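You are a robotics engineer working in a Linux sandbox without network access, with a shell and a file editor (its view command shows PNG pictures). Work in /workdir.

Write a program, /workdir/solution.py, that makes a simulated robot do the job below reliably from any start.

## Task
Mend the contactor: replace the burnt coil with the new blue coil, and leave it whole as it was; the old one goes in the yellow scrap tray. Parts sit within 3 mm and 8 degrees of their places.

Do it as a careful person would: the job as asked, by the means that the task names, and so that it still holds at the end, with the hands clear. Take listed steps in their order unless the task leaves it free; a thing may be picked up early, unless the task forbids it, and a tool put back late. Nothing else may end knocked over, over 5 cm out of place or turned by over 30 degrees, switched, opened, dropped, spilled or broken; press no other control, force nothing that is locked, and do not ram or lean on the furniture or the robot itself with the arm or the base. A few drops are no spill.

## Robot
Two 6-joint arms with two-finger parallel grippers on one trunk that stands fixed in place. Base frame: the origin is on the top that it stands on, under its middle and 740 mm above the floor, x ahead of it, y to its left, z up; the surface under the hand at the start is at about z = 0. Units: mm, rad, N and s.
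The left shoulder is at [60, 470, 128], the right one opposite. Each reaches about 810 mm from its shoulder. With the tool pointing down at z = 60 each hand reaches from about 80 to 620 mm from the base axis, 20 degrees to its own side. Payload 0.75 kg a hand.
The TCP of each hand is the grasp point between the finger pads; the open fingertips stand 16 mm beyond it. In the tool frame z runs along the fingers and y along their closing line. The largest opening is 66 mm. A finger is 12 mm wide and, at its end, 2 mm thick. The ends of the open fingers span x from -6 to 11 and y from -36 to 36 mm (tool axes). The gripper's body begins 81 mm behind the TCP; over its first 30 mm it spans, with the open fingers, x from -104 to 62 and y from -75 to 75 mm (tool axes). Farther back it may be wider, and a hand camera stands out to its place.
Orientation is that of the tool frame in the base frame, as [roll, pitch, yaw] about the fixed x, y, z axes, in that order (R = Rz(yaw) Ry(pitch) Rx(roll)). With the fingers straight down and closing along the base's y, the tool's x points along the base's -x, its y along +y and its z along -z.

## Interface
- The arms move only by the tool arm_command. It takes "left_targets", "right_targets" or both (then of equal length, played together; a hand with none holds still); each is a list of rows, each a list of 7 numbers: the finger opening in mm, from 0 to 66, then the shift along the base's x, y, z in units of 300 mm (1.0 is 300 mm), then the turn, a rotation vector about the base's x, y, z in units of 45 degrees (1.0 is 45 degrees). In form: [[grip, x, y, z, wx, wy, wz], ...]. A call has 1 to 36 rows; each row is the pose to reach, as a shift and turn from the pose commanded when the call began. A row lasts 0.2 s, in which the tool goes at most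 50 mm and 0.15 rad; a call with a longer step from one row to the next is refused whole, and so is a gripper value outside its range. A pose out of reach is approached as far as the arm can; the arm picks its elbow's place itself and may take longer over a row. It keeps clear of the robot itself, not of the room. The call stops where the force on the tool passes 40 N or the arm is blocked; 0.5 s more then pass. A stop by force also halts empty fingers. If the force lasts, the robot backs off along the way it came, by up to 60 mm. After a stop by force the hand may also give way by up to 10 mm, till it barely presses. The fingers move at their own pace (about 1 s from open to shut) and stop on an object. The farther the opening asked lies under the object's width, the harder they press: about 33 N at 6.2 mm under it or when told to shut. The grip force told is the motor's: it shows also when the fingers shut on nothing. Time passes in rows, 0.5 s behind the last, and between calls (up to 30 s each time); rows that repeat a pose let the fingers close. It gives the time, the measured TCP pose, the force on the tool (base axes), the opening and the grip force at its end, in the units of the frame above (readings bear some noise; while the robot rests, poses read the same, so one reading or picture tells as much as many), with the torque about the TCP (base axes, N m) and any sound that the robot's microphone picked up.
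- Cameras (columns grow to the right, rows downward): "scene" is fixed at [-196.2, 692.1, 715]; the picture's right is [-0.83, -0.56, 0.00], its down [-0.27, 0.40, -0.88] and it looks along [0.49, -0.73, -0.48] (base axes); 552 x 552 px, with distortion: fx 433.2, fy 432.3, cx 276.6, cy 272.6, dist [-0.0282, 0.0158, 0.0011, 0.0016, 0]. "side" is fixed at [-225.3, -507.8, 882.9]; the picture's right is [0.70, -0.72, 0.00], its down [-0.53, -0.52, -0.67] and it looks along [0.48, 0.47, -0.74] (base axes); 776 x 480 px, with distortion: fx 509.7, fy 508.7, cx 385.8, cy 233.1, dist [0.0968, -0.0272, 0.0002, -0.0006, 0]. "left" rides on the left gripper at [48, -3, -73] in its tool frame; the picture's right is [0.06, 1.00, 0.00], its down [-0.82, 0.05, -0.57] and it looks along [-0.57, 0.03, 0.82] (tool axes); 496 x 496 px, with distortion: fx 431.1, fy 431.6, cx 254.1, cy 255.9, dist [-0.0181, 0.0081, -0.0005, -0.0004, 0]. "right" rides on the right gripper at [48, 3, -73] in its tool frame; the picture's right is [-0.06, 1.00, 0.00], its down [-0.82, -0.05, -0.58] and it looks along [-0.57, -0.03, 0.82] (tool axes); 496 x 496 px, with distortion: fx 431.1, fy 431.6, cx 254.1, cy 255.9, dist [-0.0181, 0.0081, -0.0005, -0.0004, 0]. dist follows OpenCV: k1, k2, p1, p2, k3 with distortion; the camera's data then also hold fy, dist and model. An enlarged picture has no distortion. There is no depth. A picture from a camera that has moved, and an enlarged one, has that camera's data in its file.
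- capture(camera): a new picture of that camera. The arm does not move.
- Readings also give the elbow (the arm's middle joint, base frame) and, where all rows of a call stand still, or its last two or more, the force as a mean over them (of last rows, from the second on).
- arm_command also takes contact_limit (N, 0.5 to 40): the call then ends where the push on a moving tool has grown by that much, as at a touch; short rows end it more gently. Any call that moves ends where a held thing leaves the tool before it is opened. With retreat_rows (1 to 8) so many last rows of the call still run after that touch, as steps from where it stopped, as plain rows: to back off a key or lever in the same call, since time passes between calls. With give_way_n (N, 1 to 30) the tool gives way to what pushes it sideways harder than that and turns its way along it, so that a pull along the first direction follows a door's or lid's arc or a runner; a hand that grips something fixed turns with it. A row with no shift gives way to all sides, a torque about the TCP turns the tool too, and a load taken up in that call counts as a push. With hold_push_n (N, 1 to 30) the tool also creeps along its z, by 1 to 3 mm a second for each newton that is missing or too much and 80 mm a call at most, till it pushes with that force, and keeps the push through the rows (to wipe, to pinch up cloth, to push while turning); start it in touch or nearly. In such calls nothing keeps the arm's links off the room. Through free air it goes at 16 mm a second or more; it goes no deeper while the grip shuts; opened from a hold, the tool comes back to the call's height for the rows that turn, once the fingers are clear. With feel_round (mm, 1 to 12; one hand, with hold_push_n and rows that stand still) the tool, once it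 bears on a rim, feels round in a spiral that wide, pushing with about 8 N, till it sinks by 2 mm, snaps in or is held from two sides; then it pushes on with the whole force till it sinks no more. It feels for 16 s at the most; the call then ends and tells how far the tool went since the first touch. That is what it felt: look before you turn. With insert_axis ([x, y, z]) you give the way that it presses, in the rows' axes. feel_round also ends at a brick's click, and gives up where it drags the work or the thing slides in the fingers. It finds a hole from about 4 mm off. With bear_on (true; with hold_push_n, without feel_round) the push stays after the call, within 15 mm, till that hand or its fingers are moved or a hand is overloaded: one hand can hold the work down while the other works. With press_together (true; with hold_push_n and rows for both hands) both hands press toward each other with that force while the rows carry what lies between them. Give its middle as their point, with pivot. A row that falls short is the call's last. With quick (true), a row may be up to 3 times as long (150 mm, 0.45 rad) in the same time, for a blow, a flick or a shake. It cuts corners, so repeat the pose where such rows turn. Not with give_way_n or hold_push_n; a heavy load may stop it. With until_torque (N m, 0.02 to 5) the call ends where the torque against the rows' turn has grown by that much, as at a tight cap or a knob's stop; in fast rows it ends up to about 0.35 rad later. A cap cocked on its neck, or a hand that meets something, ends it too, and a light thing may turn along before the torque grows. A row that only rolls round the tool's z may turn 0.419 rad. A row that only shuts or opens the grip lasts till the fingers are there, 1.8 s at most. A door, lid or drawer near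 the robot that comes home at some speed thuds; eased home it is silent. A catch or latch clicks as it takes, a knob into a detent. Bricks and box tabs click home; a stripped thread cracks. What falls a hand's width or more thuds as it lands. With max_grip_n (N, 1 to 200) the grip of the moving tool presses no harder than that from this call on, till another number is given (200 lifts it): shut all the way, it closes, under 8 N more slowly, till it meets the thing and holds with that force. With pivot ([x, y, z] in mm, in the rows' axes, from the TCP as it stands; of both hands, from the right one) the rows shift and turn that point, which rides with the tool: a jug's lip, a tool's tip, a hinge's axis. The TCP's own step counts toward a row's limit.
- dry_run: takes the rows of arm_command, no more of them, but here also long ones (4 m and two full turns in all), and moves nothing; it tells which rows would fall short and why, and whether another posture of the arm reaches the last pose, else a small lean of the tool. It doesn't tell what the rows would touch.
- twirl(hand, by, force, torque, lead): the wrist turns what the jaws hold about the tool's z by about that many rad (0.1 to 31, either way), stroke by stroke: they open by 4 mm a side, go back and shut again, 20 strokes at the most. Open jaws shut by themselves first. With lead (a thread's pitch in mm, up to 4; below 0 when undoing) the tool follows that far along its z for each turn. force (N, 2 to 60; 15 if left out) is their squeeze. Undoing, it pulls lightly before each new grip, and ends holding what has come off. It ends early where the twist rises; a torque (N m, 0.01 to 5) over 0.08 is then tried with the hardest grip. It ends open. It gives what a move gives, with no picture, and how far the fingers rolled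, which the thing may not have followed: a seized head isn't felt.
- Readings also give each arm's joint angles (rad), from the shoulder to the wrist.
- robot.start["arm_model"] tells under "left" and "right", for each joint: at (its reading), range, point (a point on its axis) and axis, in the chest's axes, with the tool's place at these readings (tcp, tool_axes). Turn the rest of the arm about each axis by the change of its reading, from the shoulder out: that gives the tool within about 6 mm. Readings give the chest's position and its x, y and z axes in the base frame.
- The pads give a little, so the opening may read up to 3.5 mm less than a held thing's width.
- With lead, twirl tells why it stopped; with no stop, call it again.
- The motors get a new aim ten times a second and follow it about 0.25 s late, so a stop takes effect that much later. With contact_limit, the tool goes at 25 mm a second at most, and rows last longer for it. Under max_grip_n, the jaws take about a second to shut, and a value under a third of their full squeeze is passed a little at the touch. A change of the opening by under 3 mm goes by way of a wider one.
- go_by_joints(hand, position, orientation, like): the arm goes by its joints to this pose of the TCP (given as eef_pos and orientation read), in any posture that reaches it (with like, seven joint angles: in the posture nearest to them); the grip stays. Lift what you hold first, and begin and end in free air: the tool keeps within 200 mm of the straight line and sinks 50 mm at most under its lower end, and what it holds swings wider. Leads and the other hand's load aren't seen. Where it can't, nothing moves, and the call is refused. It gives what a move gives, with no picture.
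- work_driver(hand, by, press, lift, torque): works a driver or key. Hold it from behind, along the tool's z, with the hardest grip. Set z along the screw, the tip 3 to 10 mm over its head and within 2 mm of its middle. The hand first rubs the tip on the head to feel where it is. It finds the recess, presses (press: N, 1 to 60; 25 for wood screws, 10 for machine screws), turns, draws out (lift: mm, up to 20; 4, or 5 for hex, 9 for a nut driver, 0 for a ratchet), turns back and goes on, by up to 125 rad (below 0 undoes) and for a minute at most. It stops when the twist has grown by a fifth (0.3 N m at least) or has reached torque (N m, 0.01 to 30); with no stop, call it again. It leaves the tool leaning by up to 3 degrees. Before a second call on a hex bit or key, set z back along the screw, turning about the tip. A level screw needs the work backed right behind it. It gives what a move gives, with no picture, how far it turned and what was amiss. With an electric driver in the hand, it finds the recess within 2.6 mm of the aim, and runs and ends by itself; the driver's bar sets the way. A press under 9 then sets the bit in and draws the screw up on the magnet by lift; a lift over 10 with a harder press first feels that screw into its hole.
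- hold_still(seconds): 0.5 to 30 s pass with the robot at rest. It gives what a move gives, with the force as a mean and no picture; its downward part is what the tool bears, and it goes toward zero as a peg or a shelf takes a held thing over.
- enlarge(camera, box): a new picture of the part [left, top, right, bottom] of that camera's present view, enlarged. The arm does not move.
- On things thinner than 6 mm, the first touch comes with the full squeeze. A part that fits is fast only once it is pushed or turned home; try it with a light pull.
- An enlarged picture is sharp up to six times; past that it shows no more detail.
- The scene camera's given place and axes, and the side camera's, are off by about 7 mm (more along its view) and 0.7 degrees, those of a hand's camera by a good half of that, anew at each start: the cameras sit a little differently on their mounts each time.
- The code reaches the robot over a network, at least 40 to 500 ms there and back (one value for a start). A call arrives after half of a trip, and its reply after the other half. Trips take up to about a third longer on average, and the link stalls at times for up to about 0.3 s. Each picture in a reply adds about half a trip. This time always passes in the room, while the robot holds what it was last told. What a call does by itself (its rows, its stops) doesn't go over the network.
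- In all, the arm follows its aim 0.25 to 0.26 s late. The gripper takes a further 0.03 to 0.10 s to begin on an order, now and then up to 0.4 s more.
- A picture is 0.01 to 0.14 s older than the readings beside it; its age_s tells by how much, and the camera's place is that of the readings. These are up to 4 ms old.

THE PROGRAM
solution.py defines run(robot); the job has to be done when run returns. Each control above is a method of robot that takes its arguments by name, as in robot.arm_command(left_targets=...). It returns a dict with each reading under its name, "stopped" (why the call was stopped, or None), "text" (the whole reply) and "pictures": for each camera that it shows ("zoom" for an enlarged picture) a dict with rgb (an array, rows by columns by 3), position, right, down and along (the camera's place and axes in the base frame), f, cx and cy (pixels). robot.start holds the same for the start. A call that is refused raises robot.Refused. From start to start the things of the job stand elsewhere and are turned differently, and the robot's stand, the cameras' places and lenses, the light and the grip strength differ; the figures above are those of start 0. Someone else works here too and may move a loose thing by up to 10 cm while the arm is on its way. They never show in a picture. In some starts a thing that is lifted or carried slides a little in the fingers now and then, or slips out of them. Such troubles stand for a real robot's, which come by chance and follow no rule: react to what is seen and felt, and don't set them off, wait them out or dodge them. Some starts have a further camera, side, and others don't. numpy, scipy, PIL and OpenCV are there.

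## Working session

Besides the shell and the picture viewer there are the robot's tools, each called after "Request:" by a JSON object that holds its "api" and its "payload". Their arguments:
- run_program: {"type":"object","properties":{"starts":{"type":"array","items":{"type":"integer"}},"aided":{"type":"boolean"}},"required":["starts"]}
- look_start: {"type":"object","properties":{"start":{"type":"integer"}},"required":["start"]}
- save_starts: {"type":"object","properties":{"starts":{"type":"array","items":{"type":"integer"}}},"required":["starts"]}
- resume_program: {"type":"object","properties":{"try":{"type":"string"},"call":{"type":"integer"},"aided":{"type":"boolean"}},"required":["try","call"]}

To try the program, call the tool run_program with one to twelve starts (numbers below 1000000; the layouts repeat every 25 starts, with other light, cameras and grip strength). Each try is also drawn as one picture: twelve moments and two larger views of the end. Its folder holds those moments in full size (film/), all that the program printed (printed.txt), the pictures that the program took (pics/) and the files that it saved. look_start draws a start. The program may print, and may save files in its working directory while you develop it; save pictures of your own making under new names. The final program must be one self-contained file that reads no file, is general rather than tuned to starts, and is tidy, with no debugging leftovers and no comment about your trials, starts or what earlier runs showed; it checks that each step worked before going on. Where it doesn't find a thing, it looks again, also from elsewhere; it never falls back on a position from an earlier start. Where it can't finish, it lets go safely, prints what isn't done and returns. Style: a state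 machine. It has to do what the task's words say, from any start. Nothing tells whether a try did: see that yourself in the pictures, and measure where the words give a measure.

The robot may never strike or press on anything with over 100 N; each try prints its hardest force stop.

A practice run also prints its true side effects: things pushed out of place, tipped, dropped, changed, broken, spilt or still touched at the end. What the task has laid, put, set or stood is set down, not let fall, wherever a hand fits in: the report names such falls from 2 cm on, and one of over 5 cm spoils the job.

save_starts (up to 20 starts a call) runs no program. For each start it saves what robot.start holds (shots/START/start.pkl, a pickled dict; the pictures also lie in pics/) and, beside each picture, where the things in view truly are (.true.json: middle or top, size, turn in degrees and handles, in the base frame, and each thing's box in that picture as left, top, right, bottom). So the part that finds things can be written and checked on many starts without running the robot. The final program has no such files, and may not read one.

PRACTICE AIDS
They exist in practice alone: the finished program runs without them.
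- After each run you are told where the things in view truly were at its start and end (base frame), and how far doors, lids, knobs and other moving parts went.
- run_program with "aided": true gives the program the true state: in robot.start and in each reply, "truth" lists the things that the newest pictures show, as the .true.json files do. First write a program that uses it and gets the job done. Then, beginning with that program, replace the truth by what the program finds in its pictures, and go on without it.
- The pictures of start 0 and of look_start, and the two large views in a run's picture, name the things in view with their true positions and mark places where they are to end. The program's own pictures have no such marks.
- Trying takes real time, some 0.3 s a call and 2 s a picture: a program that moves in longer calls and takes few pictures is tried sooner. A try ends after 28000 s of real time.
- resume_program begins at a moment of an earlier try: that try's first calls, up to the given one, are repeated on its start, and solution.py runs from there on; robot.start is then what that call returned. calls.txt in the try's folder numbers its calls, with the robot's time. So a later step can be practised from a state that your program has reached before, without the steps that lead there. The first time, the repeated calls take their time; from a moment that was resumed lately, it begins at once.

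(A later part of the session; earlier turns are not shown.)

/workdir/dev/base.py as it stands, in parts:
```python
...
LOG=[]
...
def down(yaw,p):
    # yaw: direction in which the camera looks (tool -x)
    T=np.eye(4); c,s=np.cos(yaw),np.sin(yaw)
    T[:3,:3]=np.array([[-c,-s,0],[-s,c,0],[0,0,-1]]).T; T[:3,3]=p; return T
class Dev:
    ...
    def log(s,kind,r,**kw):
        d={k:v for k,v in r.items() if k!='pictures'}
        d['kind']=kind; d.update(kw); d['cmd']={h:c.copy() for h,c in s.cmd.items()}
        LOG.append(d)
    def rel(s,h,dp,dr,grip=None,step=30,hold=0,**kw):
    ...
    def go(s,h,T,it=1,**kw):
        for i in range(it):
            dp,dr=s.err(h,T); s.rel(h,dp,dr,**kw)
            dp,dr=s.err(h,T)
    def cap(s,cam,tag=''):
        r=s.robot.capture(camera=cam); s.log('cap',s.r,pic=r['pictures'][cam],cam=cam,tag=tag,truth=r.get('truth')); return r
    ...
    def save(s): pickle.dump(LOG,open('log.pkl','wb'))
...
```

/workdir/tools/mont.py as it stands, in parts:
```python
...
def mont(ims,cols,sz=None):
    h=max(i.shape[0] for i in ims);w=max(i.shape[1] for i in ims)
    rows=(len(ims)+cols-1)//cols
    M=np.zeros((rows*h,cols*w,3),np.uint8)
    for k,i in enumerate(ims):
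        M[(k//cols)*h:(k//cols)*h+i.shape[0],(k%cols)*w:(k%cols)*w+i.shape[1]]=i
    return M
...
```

```bash
cd /workdir; cat > dev/v0.py <<'E'
import numpy as np, cv2
from scipy.spatial.transform import Rotation as Rot
def frame(R=np.eye(3),p=(0,0,0)):
    T=np.eye(4); T[:3,:3]=R; T[:3,3]=p; return T
def level(x,y,z,yaw): return frame(Rot.from_euler('z',yaw).as_matrix(),(x,y,z))
def inv(T): return frame(T[:3,:3].T,-T[:3,:3].T@T[:3,3])
def apply(T,P): return np.asarray(P)@T[:3,:3].T+T[:3,3]
def nudge(T,d): return frame(Rot.from_rotvec(d[3:]).as_matrix()@T[:3,:3],T[:3,3]+d[:3])
def gap(A,B): return np.r_[B[:3,3]-A[:3,3],Rot.from_matrix(B[:3,:3]@A[:3,:3].T).as_rotvec()]
class View:
    def __init__(s,pic):
        s.K=np.array([[pic['f'],0,pic['cx']],[0,pic.get('fy',pic['f']),pic['cy']],[0,0,1.]])
        rgb=pic['rgb']
        if 'dist' in pic:
            m=cv2.initUndistortRectifyMap(s.K,np.array(pic['dist'],float),None,s.K,rgb.shape[1::-1],cv2.CV_32FC1)
            rgb=cv2.remap(rgb,*m,cv2.INTER_CUBIC,borderMode=cv2.BORDER_REPLICATE)
        s.rgb=rgb; s.h,s.w=rgb.shape[:2]
        u,_,v=np.linalg.svd(np.array([pic['right'],pic['down'],pic['along']]).T)
        s.T=frame(u@v,pic['position'])
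        s.F=np.sqrt(cv2.GaussianBlur(rgb.astype(np.float32),(0,0),0.7)+4)
    def pix(s,C): return C[...,:2]/C[...,2:]*[s.K[0,0],s.K[1,1]]+s.K[:2,2]
    def project(s,P): return s.pix(apply(inv(s.T),P))
    def rays(s,uv): return np.concatenate([(uv-s.K[:2,2])/[s.K[0,0],s.K[1,1]],np.ones(uv.shape[:-1]+(1,))],-1)@s.T[:3,:3].T
class Model:
    def __init__(s): s.B=[]; s.P=[]; s.D=[]; s.E=[]; s.ne=0
    def line(s,a,b,trim,n=None):
        a,b=np.array(a,float),np.array(b,float); L=np.linalg.norm(b-a); d=(b-a)/L
        t=np.linspace(min(trim,L/2.2),L-min(trim,L/2.2),n); s.P.append(a+t[:,None]*d); s.D.append(np.tile(d,(n,1))); s.E.append(np.full(n,s.ne)); s.ne+=1
    def box(s,cx,cy,hx,hy,z0,z1,edges='tbv',trim=2.5,n=(12,8,6),solid=True):
        if solid: s.B.append([cx-hx,cy-hy,z0,cx+hx,cy+hy,z1])
        for z,k in ((z1,'t'),(z0,'b')):
            if k in edges:
                for g in (-1,1):
                    s.line((cx-hx,cy+g*hy,z),(cx+hx,cy+g*hy,z),trim,n[0]); s.line((cx+g*hx,cy-hy,z),(cx+g*hx,cy+hy,z),trim,n[1])
        if 'v' in edges:
            for g in (-1,1):
                for k in (-1,1): s.line((cx+g*hx,cy+k*hy,z0),(cx+g*hx,cy+k*hy,z1),1.5,n[2])
    def ring(s,cx,cy,r,z,n=12):
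        a=np.arange(n)*2*np.pi/n
        s.P.append(np.c_[cx+r*np.cos(a),cy+r*np.sin(a),np.full(n,z)]); s.D.append(np.c_[-np.sin(a),np.cos(a),0*a]); s.E.append(np.full(n,s.ne)); s.ne+=1
    def done(s):
        s.B=np.array(s.B,float); s.P=np.vstack(s.P); s.D=np.vstack(s.D); s.E=np.concatenate(s.E); return s
def hit(model,T,o,d):
    Ti=inv(T); o=apply(Ti,o); d=d@Ti[:3,:3].T; d=np.where(abs(d)<1e-9,1e-9,d)
    a=(model.B[None,:,:3]+.15-o)/d[:,None]; b=(model.B[None,:,3:]-.15-o)/d[:,None]
    n=np.minimum(a,b).max(2); f=np.maximum(a,b).min(2)
    return np.where((n<f)&(n>0),n,np.inf).min(1)
PAR=dict(plx=75,ply=49,plz=3,sx=67,sy=41,sr=4,sz=4.5,bx=52,by=38,p0=43,p1=52,py=27,slot=7,slotz=70,ptop=88,ch=1.5,
 cx=8.5,cy=9,cz=55,o0=30,o1=40,tc=30,tx=7,ty=33,tw=4.5,tz=21,tsr=4,tsz=23,
 vx=56,vy=27,vz=10,lip=53,vc=27,vl=7,vw=1.3,v0=13.5,vp=5,
 ax=42,ay=16,a0=10,a1=22,tabx=51,taby=6,tabz=18,ix=40,iy=9,bc=27,bw=5,bl=15,bz=23,ry=11,rr=3,
 rhx=9.5,rhy=9.5,rsx=18,rsr=3,rx=26,ryy=18,
 kx=25,ky=22,fl=2.5,wx=23.5,wy=20.5,khx=9.5,khy=9.5,px=19,pyy=17,pw=4,pl=3)
def build(q):
    q=type('Q',(),q); M={}
    m=Model(); m.box(0,0,q.plx,q.ply,0,q.plz,'t',6,(24,16,0)); m.box(0,0,q.bx,q.by,q.plz,20,'tbv',3,(20,14,4))
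    for g in (-1,1):
        c,w=g*(q.p0+q.p1)/2,(q.p1-q.p0)/2
        m.box(c,0,w,q.py,20,q.slotz,'v',n=(0,0,12))
        m.line((c-w,-q.slot,q.slotz),(c-w,q.slot,q.slotz),1,4); m.line((c+w,-q.slot,q.slotz),(c+w,q.slot,q.slotz),1,4)
        m.box(g*(q.o0+q.o1)/2,0,(q.o1-q.o0)/2,q.cy,20,q.cz,'t',1,(3,6,0))
        for k in (-1,1):
            m.box(c,k*(q.py+q.slot)/2,w,(q.py-q.slot)/2,q.slotz,q.ptop-q.ch,'v',n=(0,0,5))
            m.box(c,k*(q.py+q.slot)/2,w-q.ch,(q.py-q.slot)/2-q.ch,q.ptop-q.ch,q.ptop,'t',1,(2,6,0))
            m.ring(g*q.sx,k*q.sy,q.sr,q.sz)
        for k in (-1,0,1):
            m.box(k*q.tc,g*q.ty,q.tx,q.tw,20,q.tz,'t',1,(4,4,0))
    m.box(0,0,q.cx,q.cy,20,q.cz,'t',1,(6,6,0)); M['frame']=m.done()
    m=Model(); m.box(0,0,q.vx,q.vy,q.vz,24,'tb',3,(24,14,0))
    for g in (-1,1):
        m.box(g*(q.vx+q.lip)/2,0,(q.vx-q.lip)/2,q.vy,0,q.vz,'b',1,(1,12,0))
        for k in (-1,0,1):
            for j in range(3): m.box(k*q.vc,g*(q.v0+j*q.vp),q.vl,q.vw,24,24,'t',1.2,(4,1,0),solid=False)
    M['cover']=m.done()
    m=Model(); m.box(0,0,q.ax,q.ay,q.a0,q.a1,'tb',3,(20,10,0)); m.box(0,0,q.ix,q.iy,0,q.a0,'b',1,(12,5,0))
    for g in (-1,1): m.box(g*(q.ax+q.tabx)/2,0,(q.tabx-q.ax)/2,q.taby,q.a0,q.tabz,'tb',1.5,(3,4,0))
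    for k in (-1,0,1):
        m.box(k*q.bc,0,q.bw,q.bl,q.a1,q.bz,'t',1,(3,10,0))
        for g in (-1,1): m.ring(k*q.bc,g*q.ry,q.rr,24,10)
    M['arm']=m.done()
    m=Model(); m.box(0,0,q.rx,q.ryy,0,9,'tb',4,(16,10,0)); m.box(0,0,q.rhx,q.rhy,9,9,'t',1,(8,8,0),solid=False)
    for g in (-1,1): m.ring(g*q.rsx,0,q.rsr,9)
    M['ret']=m.done()
    m=Model(); m.box(0,0,q.kx,q.ky,26-q.fl,26,'tb',4,(14,12,0)); m.box(0,0,q.kx,q.ky,0,q.fl,'b',4,(14,12,0)); m.box(0,0,q.wx,q.wy,q.fl,26-q.fl,'')
    m.box(0,0,q.khx,q.khy,26,26,'t',1,(8,8,0),solid=False)
    for g in (-1,1): m.box(g*q.px,-g*q.pyy,q.pw,q.pl,26,26.2,'t',1,(3,3,0))
    M['coil']=m.done()
    return M
def visible(v,model,T,scene):
    P=apply(T,model.P); C=apply(inv(v.T),P); uv=v.pix(C); d=P-v.T[:3,3]
    ok=(C[:,2]>15)&(uv[:,0]>4)&(uv[:,1]>4)&(uv[:,0]<v.w-5)&(uv[:,1]<v.h-5)
    for m,Tm in scene: ok&=hit(m,Tm,v.T[:3,3],d)>1-0.3/C[:,2]
    return ok
def search(v,P,D,R):
    uv=v.project(P); t=v.project(P+0.2*D)-uv; t/=np.linalg.norm(t,axis=1)[:,None]+1e-9; n=np.c_[-t[:,1],t[:,0]]
    s=np.arange(-R-1,R+1.01,0.5); prof=0
    for k in (-1.5,0,1.5):
        X=(uv[:,None]+s[None,:,None]*n[:,None]+k*t[:,None]).astype(np.float32)
        prof=prof+cv2.remap(v.F,X[...,0],X[...,1],cv2.INTER_LINEAR,borderMode=cv2.BORDER_REPLICATE)/3
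    g=np.linalg.norm(prof[:,2:]-prof[:,:-2],axis=2); s=s[1:-1]
    a,b,c=g[:,:-2],g[:,1:-1],g[:,2:]; pk=(b>a)&(b>=c)&(b>0.12)
    off=s[1:-1]+0.25*(a-c)/np.minimum(a-2*b+c,-1e-6)*pk
    w=pk*b/(b+0.5)*np.exp(-0.5*(off/(0.6*R))**2)
    j=w.argmax(1); i=np.arange(len(j))
    return uv+off[i,j][:,None]*n,n,w[i,j]
def draw(v,items,s=2,gam=0.6):
    im=cv2.resize((255*(v.rgb[:,:,::-1]/255.)**gam).astype(np.uint8),None,fx=s,fy=s,interpolation=cv2.INTER_CUBIC)
    for m,T in items:
        ok=visible(v,m,T,items); P=apply(T,m.P[ok]); a=v.project(P-0.6*m.D[ok]@T[:3,:3].T); b=v.project(P+0.6*m.D[ok]@T[:3,:3].T)
        for x,y in zip(a,b): cv2.line(im,tuple((((x+.5)*s-.5)*16).astype(int).tolist()),tuple((((y+.5)*s-.5)*16).astype(int).tolist()),(0,255,0),1,cv2.LINE_AA,4)
    return im
def fitcam(v,items,Rs=(24,16,10,7,5,3,3),sig=(8,8,8,.05,.05,.05)):
    from scipy.optimize import least_squares
    T0=v.T.copy()
    for R in Rs:
        P=[];D=[]
        for m,T in items:
            ok=visible(v,m,T,items); P.append(apply(T,m.P[ok])); D.append(m.D[ok]@T[:3,:3].T)
        P=np.vstack(P);D=np.vstack(D); q,n,w=search(v,P,D,R); Tc=v.T.copy()
        def res(d):
            Tn=nudge(Tc,d); return np.r_[((v.pix(apply(inv(Tn),P))-q)*n).sum(1)*np.sqrt(w)/(R/5),gap(T0,Tn)/sig]
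        v.T=nudge(Tc,least_squares(res,np.zeros(6),loss='cauchy',x_scale=[1,1,1,.005,.005,.005]).x)
E
cat > tools/t2.py <<'E'
import sys,pickle; sys.path[:0]=['/workdir/dev','/workdir/tools']
from v0 import *; from mont import mont
np.set_printoptions(precision=2,suppress=True,linewidth=200)
L=pickle.load(open('runs/006_start0/log.pkl','rb'))
M=build(PAR); W=level(250,-70,0,-np.pi/2)
SEAT=dict(frame=0,coil=20,ret=46,arm=60,cover=78); ORDER=list(SEAT)
def items(n): return [(M[k],W@level(0,0,SEAT[k],0)) for k in ORDER[:n]]
ims=[]
for i,n in ((43,4),(171,1),(166,1),(46,4),(11,5),(91,3)):
    v=View(L[i]['pic']); T0=v.T.copy()
    if len(sys.argv)>1: fitcam(v,items(n),Rs=(40,30,24,16,10,7,5,3,3))
    print(i,gap(T0,v.T)*[1,1,1,57.3,57.3,57.3]); im=draw(v,items(n),1.4); ims.append(im[:,-700:] if i==43 and 0 else im[:,:700] if i!=43 else im[:,200:900])
cv2.imwrite('view/a.png',mont(ims,3))
E
python3 tools/t2.py 1
```

```text
43 [ -3.01 -11.19   0.58   0.36  -0.04   0.15]
171 [17.58  8.95 -2.57 -2.95  2.51 -3.73]
166 [20.18 -2.39  1.09 -0.7   4.73 -0.14]
46 [23.31 -0.56  1.87 -1.04  5.49 -0.49]
11 [-0.99 -0.41  2.74 -1.41  1.51  0.32]
91 [-2.15 -0.66  4.47 -1.02  1.35  0.39]
```

View /workdir/view/a.png

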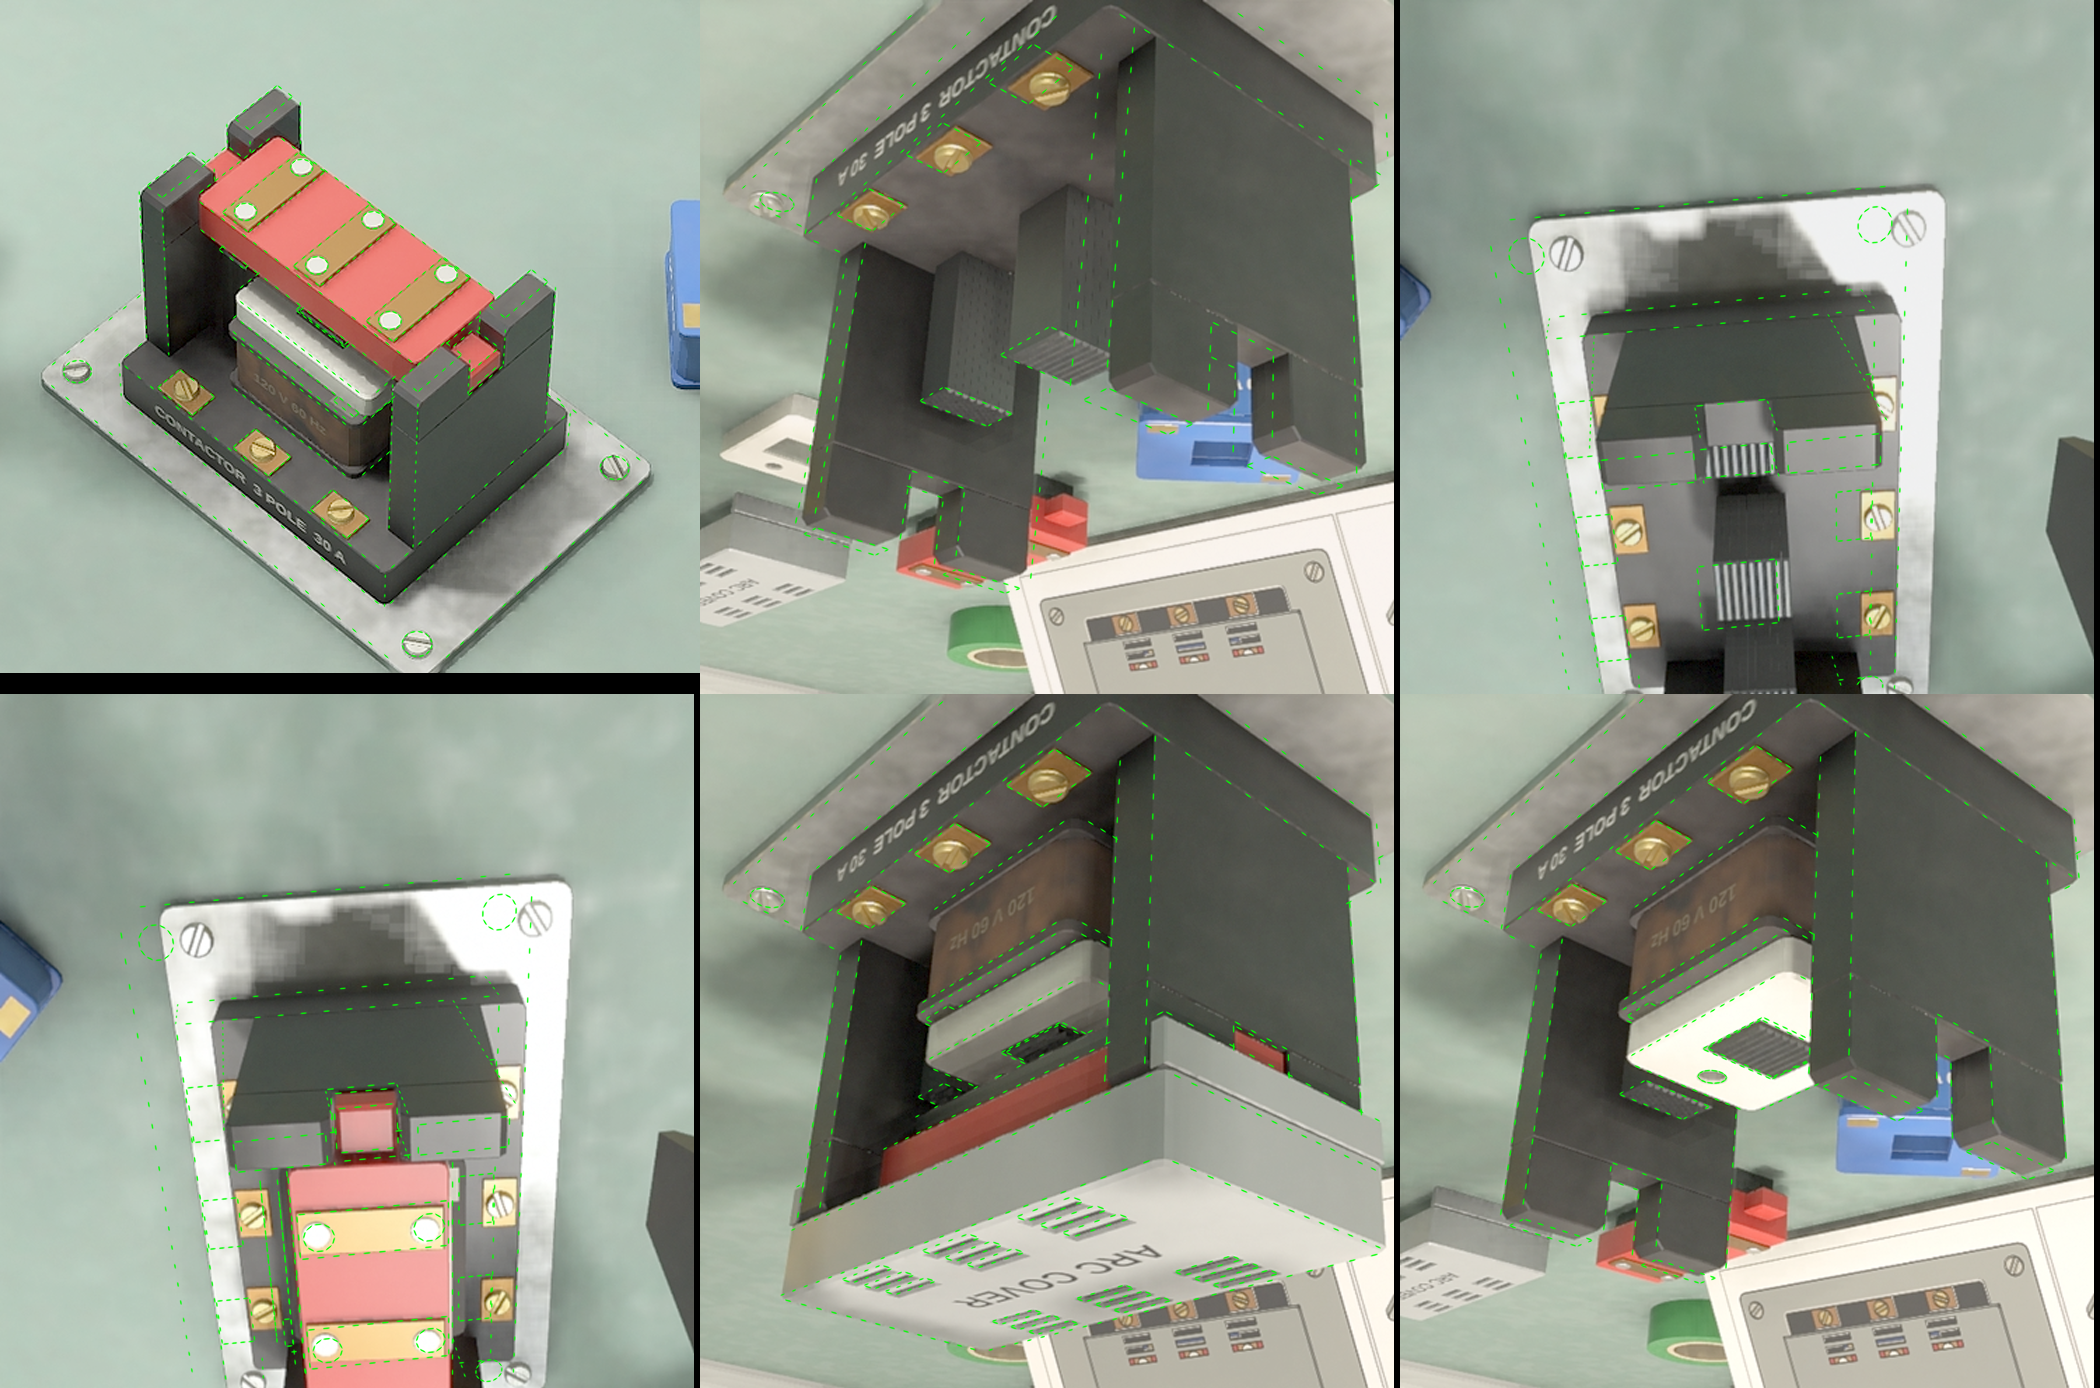

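```bash
cd /workdir; python3 - <<'E'
import pickle,sys,cv2,numpy as np
sys.path.insert(0,'tools'); from mont import mont
ims=[]
for s in range(25):
    d=pickle.load(open(f'shots/{s}/start.pkl','rb'))
    p=d['pictures']['right']; im=p['rgb']
    g=im.astype(np.float32); hp=g-cv2.GaussianBlur(g,(0,0),1.5)
    l=np.log(cv2.GaussianBlur(g,(0,0),2)+10)[20:150,150:350].reshape(-1,3)
    print(s,'f',p['f'],p['cx'],p['cy'],'med',np.median(g[20:150,150:350].reshape(-1,3),0),'noise',(1.48*np.median(abs(hp[20:150,150:350]))).round(2),'a,b',np.median(l[:,0]-l[:,1]).round(2),np.median(l[:,2]-l[:,1]).round(2))
    im=cv2.resize(im[:,:,::-1],(330,330),interpolation=cv2.INTER_AREA); cv2.putText(im,str(s),(5,25),0,0.9,(0,255,255),2); ims.append(im)
cv2.imwrite('view/a.png',mont(ims,5))
E
```

```text
0 f 431.1 254.1 255.9 med [125. 149. 130.] noise 0.84 a,b -0.16 -0.12
1 f 431.1 254.1 255.9 med [119. 147. 132.] noise 0.76 a,b -0.19 -0.1
2 f 431.1 254.1 255.9 med [120. 141. 124.] noise 0.88 a,b -0.15 -0.11
3 f 431.1 254.1 255.9 med [109. 132. 118.] noise 0.76 a,b -0.17 -0.11
4 f 431.1 254.1 255.9 med [173. 136.  73.] noise 1.14 a,b 0.19 -0.77
5 f 431.1 254.1 255.9 med [ 90. 105.  90.] noise 0.87 a,b -0.15 -0.14
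6 f 431.1 254.1 255.9 med [105. 120. 105.] noise 0.78 a,b -0.12 -0.13
7 f 431.1 254.1 255.9 med [ 95. 113.  92.] noise 0.72 a,b -0.16 -0.18
8 f 431.1 254.1 255.9 med [124. 146. 116.] noise 1.0 a,b -0.1 -0.23
9 f 431.1 254.1 255.9 med [123. 149. 126.] noise 0.83 a,b -0.17 -0.16
10 f 431.1 254.1 255.9 med [111. 133. 116.] noise 0.75 a,b -0.16 -0.12
11 f 431.1 254.1 255.9 med [101. 120.  99.] noise 0.93 a,b -0.16 -0.13
12 f 431.1 254.1 255.9 med [ 93. 110.  94.] noise 0.75 a,b -0.15 -0.14
13 f 431.1 254.1 255.9 med [134. 160. 138.] noise 1.01 a,b -0.16 -0.12
14 f 431.1 254.1 255.9 med [88. 95. 75.] noise 0.8 a,b -0.07 -0.21
15 f 431.1 254.1 255.9 med [147. 174. 142.] noise 1.03 a,b -0.15 -0.14
16 f 431.1 254.1 255.9 med [126. 146. 126.] noise 0.87 a,b -0.14 -0.14
17 f 431.1 254.1 255.9 med [115. 134. 117.] noise 0.82 a,b -0.14 -0.12
18 f 431.1 254.1 255.9 med [138. 152. 122.] noise 1.06 a,b -0.09 -0.16
19 f 431.1 254.1 255.9 med [133. 157. 141.] noise 1.04 a,b -0.15 -0.07
20 f 431.1 254.1 255.9 med [ 97. 123. 116.] noise 0.76 a,b -0.23 -0.06
21 f 431.1 254.1 255.9 med [106. 128. 110.] noise 0.85 a,b -0.18 -0.14
22 f 431.1 254.1 255.9 med [111. 127. 109.] noise 1.3 a,b -0.13 -0.14
23 f 431.1 254.1 255.9 med [100. 117.  99.] noise 0.87 a,b -0.14 -0.15
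24 f 431.1 254.1 255.9 med [113. 136. 121.] noise 1.02 a,b -0.16 -0.09
```

View /workdir/view/a.png

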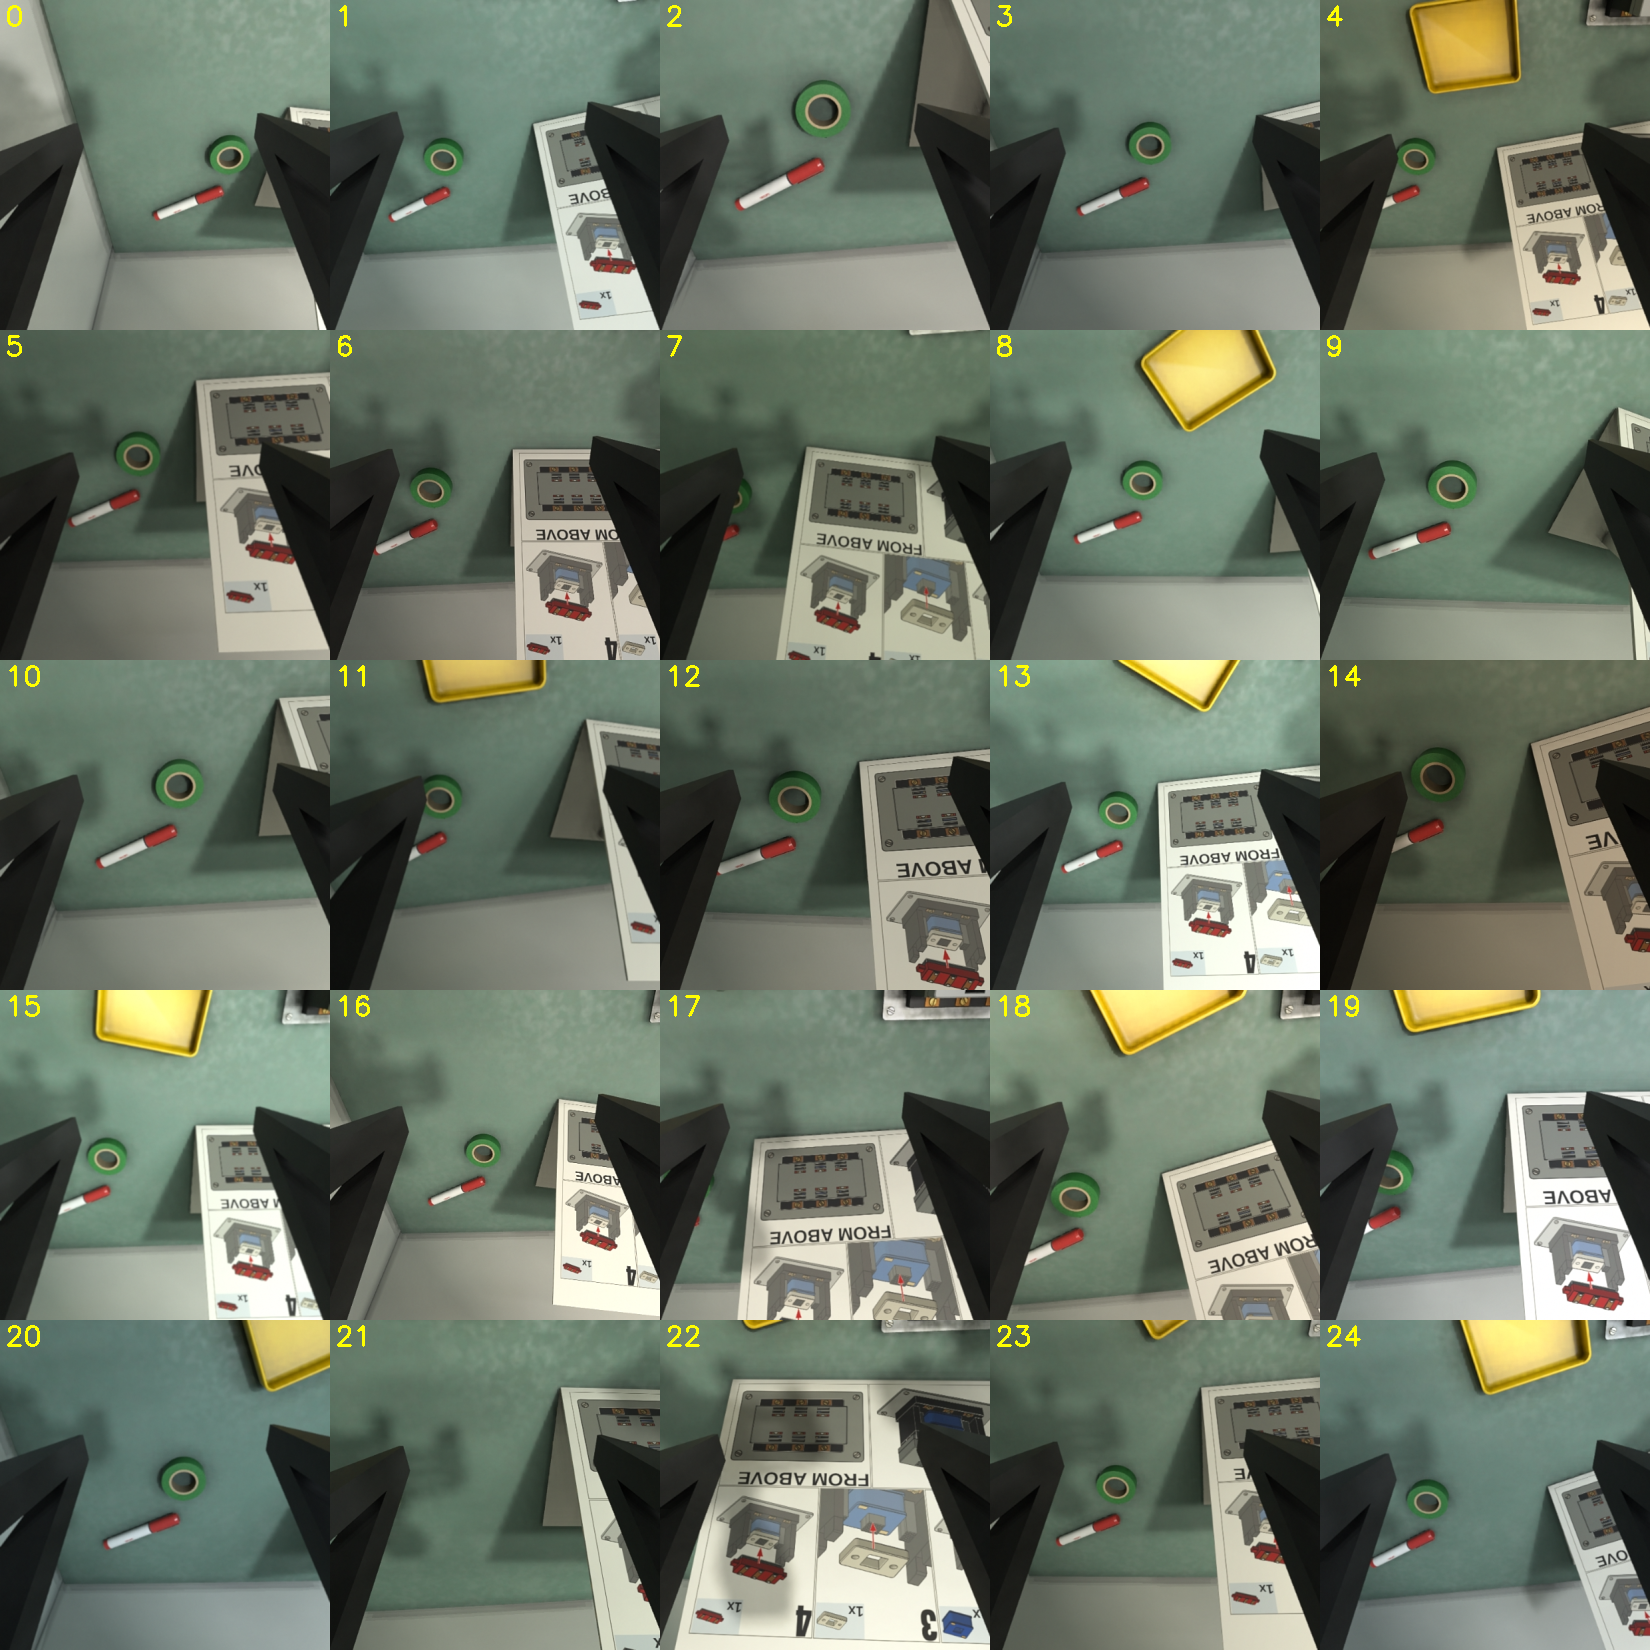

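```bash
cd /workdir; cat > dev/e3.py <<'E'
def tilt(T,rv):
    T=T.copy(); T[:3,:3]=Rot.from_rotvec(np.radians(rv)).as_matrix()@T[:3,:3]; return T
def aim(T,P,dist):
    T=T.copy(); a=T[:3,:3]@np.array([-0.42,0,0.907]); T[:3,3]=np.array(P)-a*dist-T[:3,:3]@np.array([48,0,-73]); return T
def run(robot):
    d=Dev(robot); Y=np.pi/2
    C=np.array([t for t in robot.start['truth'] if t['name']=='grey arc cover'][0]['centre']); C[2]=50
    d.log('start',robot.start,C=C)
    d.go('left',down(0,[250,400,280]))
    h='right'
    d.go(h,down(0.6,[280,-370,280]))
    for g in (66,50,36,20,4):
        d.rel(h,np.zeros(3),np.zeros(3),grip=g,hold=1); d.cap(h,'fing')
    d.rel(h,np.zeros(3),np.zeros(3),grip=66)
    for yaw,rv,dist in ((90,(0,0,0),290),(90,(0,0,0),220),(90,(0,0,0),185),(90,(0,0,0),220),(60,(0,0,0),220),(20,(0,0,0),220),(120,(0,0,0),220),(90,(15,0,0),230),(90,(-15,0,0),220),(90,(0,15,0),220),(90,(0,-15,0),220),(90,(0,0,0),220)):
        T=aim(tilt(down(np.radians(yaw),[0,0,0]),rv),C,dist); T[2,3]=max(T[2,3],140); d.go(h,T); d.cap(h,'kin')
    for dp in ((15,0,0),(-15,0,0),(-15,0,0),(15,0,0),(0,15,0),(0,-15,0),(0,-15,0),(0,15,0)):
        d.rel(h,np.array(dp,float),np.zeros(3)); 
        if len(LOG)%3==0 or 1: d.cap(h,'kin')
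    d.go(h,down(0.6,[280,-370,280]))
    h='left'
    for yaw,rv,dist in ((-90,(0,0,0),290),(-90,(0,0,0),210),(-50,(0,0,0),220),(-90,(-15,0,0),230)):
        T=aim(tilt(down(np.radians(yaw),[0,0,0]),rv),C,dist); T[2,3]=max(T[2,3],140); d.go(h,T); d.cap(h,'kin')
    d.save()
E
cat dev/base.py dev/e3.py > solution.py
```

```text
(no output)
```

Request:
{"api": "run_program", "payload": {"starts": [14,20,7,1], "aided": true}}

```text
start 14: the program ran to its end; ended at 71 s after 62 calls; force stops 0; side effects: none; picture: runs/007_start14/film.png
truly, at the start (base frame, mm): new blue coil middle [283.0, 56.0, 13.0], turned -98.0 degrees; white coil retainer middle [250.0, -70.0, 51.0], turned -90.0 degrees; grey arc cover middle [250.0, -70.0, 90.0], turned -90.0 degrees; burnt coil middle [250.0, -70.0, 33.0], turned -90.0 degrees; scrap tray top [186.0, -313.0, 4.0], turned -56.0 degrees; leaflet middle [554.0, 510.0, 133.0], turned -90.0 degrees; insulating tape middle [495.0, -400.0, 10.0], turned 90.0 degrees; clear fuse cover middle [320.0, 330.0, 18.0], turned -90.0 degrees; clear fuse cover middle [320.0, 270.0, 18.0], turned -90.0 degrees; leaflet middle [502.0, -63.0, 133.0], turned -75.0 degrees; yellow scrap tray middle [186.0, -313.0, 15.0], turned -56.0 degrees; green fuse middle [220.0, 317.0, 15.0], turned -90.0 degrees; marker pen middle [595.0, -470.0, 9.0], turned 115.0 degrees; red fuse middle [220.0, 271.0, 15.0], turned -90.0 degrees; clear fuse cover middle [320.0, 210.0, 18.0], turned -90.0 degrees; green fuse middle [220.0, 225.0, 15.0], turned -90.0 degrees
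truly, at the end (base frame, mm): new blue coil middle [283.0, 56.0, 13.0], turned -98.0 degrees; white coil retainer middle [250.0, -70.0, 51.0], turned -90.0 degrees; grey arc cover middle [250.0, -70.0, 90.0], turned -90.0 degrees; burnt coil middle [250.0, -70.0, 33.0], turned -90.0 degrees; scrap tray top [186.0, -313.0, 4.0], turned -56.0 degrees; clear fuse cover middle [320.0, 210.0, 18.0], turned -90.0 degrees; green fuse middle [220.0, 225.0, 15.0], turned -90.0 degrees; leaflet middle [502.0, -63.0, 133.0], turned -75.0 degrees; yellow scrap tray middle [186.0, -313.0, 15.0], turned -56.0 degrees; red fuse middle [220.0, 271.0, 15.0], turned -90.0 degrees; clear fuse cover middle [320.0, 270.0, 18.0], turned -90.0 degrees; green fuse middle [220.0, 317.0, 15.0], turned -90.0 degrees; insulating tape middle [495.0, -400.0, 10.0], turned 90.0 degrees; clear fuse cover middle [320.0, 330.0, 18.0], turned -90.0 degrees; marker pen middle [595.0, -470.0, 9.0], turned 115.0 degrees

start 20: the program ran to its end; ended at 55 s after 62 calls; force stops 0; side effects: none; picture: runs/007_start20/film.png
truly, at the start (base frame, mm): new blue coil middle [113.0, -79.0, 13.0], turned 61.0 degrees; white coil retainer middle [250.0, -120.0, 51.0], turned -90.0 degrees; red armature middle [250.0, -120.0, 72.0], turned -90.0 degrees; grey arc cover middle [250.0, -120.0, 90.0], turned -90.0 degrees; burnt coil middle [250.0, -120.0, 33.0], turned -90.0 degrees; scrap tray top [298.0, -316.0, 4.0], turned -67.0 degrees; leaflet middle [554.0, 460.0, 133.0], turned -90.0 degrees; yellow scrap tray middle [298.0, -316.0, 15.0], turned -67.0 degrees; insulating tape middle [495.0, -450.0, 10.0], turned 90.0 degrees; clear fuse cover middle [320.0, 280.0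, 18.0], turned -90.0 degrees; clear fuse cover middle [320.0, 220.0, 18.0], turned -90.0 degrees; green fuse middle [220.0, 267.0, 15.0], turned -90.0 degrees; marker pen middle [595.0, -520.0, 9.0], turned 115.0 degrees; red fuse middle [220.0, 221.0, 15.0], turned -90.0 degrees; clear fuse cover middle [320.0, 160.0, 18.0], turned -90.0 degrees; green fuse middle [220.0, 175.0, 15.0], turned -90.0 degrees
truly, at the end (base frame, mm): new blue coil middle [113.0, -79.0, 13.0], turned 61.0 degrees; white coil retainer middle [250.0, -120.0, 51.0], turned -90.0 degrees; red armature middle [250.0, -120.0, 72.0], turned -90.0 degrees; grey arc cover middle [250.0, -120.0, 90.0], turned -90.0 degrees; burnt coil middle [250.0, -120.0, 33.0], turned -90.0 degrees; scrap tray top [298.0, -316.0, 4.0], turned -67.0 degrees; clear fuse cover middle [320.0, 160.0, 18.0], turned -90.0 degrees; green fuse middle [220.0, 175.0, 15.0], turned -90.0 degrees; yellow scrap tray middle [298.0, -316.0, 15.0], turned -67.0 degrees; leaflet middle [527.0, -38.0, 133.0], turned -84.0 degrees; red fuse middle [220.0, 221.0, 15.0], turned -90.0 degrees; clear fuse cover middle [320.0, 220.0, 18.0], turned -90.0 degrees; green fuse middle [220.0, 267.0, 15.0], turned -90.0 degrees; insulating tape middle [495.0, -450.0, 10.0], turned 90.0 degrees; clear fuse cover middle [320.0, 280.0, 18.0], turned -90.0 degrees; marker pen middle [595.0, -520.0, 9.0], turned 115.0 degrees

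start 7: the program ran to its end; ended at 80 s after 62 calls; force stops 0; side effects: none; picture: runs/007_start7/film.png
truly, at the start (base frame, mm): new blue coil middle [223.0, 127.0, 13.0], turned -9.0 degrees; white coil retainer middle [250.0, -20.0, 51.0], turned -90.0 degrees; grey arc cover middle [250.0, -20.0, 90.0], turned -90.0 degrees; burnt coil middle [250.0, -20.0, 33.0], turned -90.0 degrees; scrap tray top [126.0, -187.0, 4.0], turned -89.0 degrees; clear fuse cover middle [320.0, 260.0, 18.0], turned -90.0 degrees; leaflet middle [561.0, -37.0, 133.0], turned -101.0 degrees; green fuse middle [220.0, 275.0, 15.0], turned -90.0 degrees; clear fuse cover middle [320.0, 320.0, 18.0], turned -90.0 degrees; yellow scrap tray middle [126.0, -187.0, 15.0], turned -89.0 degrees; red fuse middle [220.0, 321.0, 15.0], turned -90.0 degrees; clear fuse cover middle [320.0, 380.0, 18.0], turned -90.0 degrees; green fuse middle [220.0, 367.0, 15.0], turned -90.0 degrees; insulating tape middle [495.0, -350.0, 10.0], turned 90.0 degrees
truly, at the end (base frame, mm): new blue coil middle [223.0, 127.0, 13.0], turned -9.0 degrees; white coil retainer middle [250.0, -20.0, 51.0], turned -90.0 degrees; grey arc cover middle [250.0, -20.0, 90.0], turned -90.0 degrees; burnt coil middle [250.0, -20.0, 33.0], turned -90.0 degrees; scrap tray top [126.0, -187.0, 4.0], turned -89.0 degrees; clear fuse cover middle [320.0, 260.0, 18.0], turned -90.0 degrees; green fuse middle [220.0, 275.0, 15.0], turned -90.0 degrees; red fuse middle [220.0, 321.0, 15.0], turned -90.0 degrees; clear fuse cover middle [320.0, 320.0, 18.0], turned -90.0 degrees; yellow scrap tray middle [126.0, -187.0, 15.0], turned -89.0 degrees; leaflet middle [561.0, -37.0, 133.0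], turned -101.0 degrees; green fuse middle [220.0, 367.0, 15.0], turned -90.0 degrees; insulating tape middle [495.0, -350.0, 10.0], turned 90.0 degrees; clear fuse cover middle [320.0, 380.0, 18.0], turned -90.0 degrees; marker pen middle [595.0, -420.0, 9.0], turned 115.0 degrees

start 1: the program ran to its end; ended at 81 s after 62 calls; force stops 0; side effects: none; picture: runs/007_start1/film.png
truly, at the start (base frame, mm): new blue coil middle [109.0, 4.0, 13.0], turned -176.0 degrees; white coil retainer middle [250.0, -70.0, 51.0], turned -90.0 degrees; red armature middle [250.0, -70.0, 72.0], turned -90.0 degrees; grey arc cover middle [250.0, -70.0, 90.0], turned -90.0 degrees; burnt coil middle [250.0, -70.0, 33.0], turned -90.0 degrees; scrap tray top [200.0, -255.0, 4.0], turned -92.0 degrees; leaflet middle [516.0, -31.0, 133.0], turned -82.0 degrees; clear fuse cover middle [320.0, 210.0, 18.0], turned -90.0 degrees; green fuse middle [220.0, 225.0, 15.0], turned -90.0 degrees; clear fuse cover middle [320.0, 270.0, 18.0], turned -90.0 degrees; yellow scrap tray middle [200.0, -255.0, 15.0], turned -92.0 degrees; red fuse middle [220.0, 271.0, 15.0], turned -90.0 degrees; green fuse middle [220.0, 317.0, 15.0], turned -90.0 degrees; clear fuse cover middle [320.0, 330.0, 18.0], turned -90.0 degrees; insulating tape middle [495.0, -400.0, 10.0], turned 90.0 degrees
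truly, at the end (base frame, mm): new blue coil middle [109.0, 4.0, 13.0], turned -176.0 degrees; white coil retainer middle [250.0, -70.0, 51.0], turned -90.0 degrees; red armature middle [250.0, -70.0, 72.0], turned -90.0 degrees; grey arc cover middle [250.0, -70.0, 90.0], turned -90.0 degrees; burnt coil middle [250.0, -70.0, 33.0], turned -90.0 degrees; scrap tray top [200.0, -255.0, 4.0], turned -92.0 degrees; clear fuse cover middle [320.0, 210.0, 18.0], turned -90.0 degrees; green fuse middle [220.0, 225.0, 15.0], turned -90.0 degrees; leaflet middle [516.0, -31.0, 133.0], turned -82.0 degrees; red fuse middle [220.0, 271.0, 15.0], turned -90.0 degrees; clear fuse cover middle [320.0, 270.0, 18.0], turned -90.0 degrees; yellow scrap tray middle [200.0, -255.0, 15.0], turned -92.0 degrees; green fuse middle [220.0, 317.0, 15.0], turned -90.0 degrees; clear fuse cover middle [320.0, 330.0, 18.0], turned -90.0 degrees; insulating tape middle [495.0, -400.0, 10.0], turned 90.0 degrees; marker pen middle [595.0, -470.0, 9.0], turned 115.0 degrees
```

```bash
cd /workdir; ls runs
```

```text
003_start5
004_start0
005_start0
006_start0
007_start1
007_start14
007_start20
007_start7
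```

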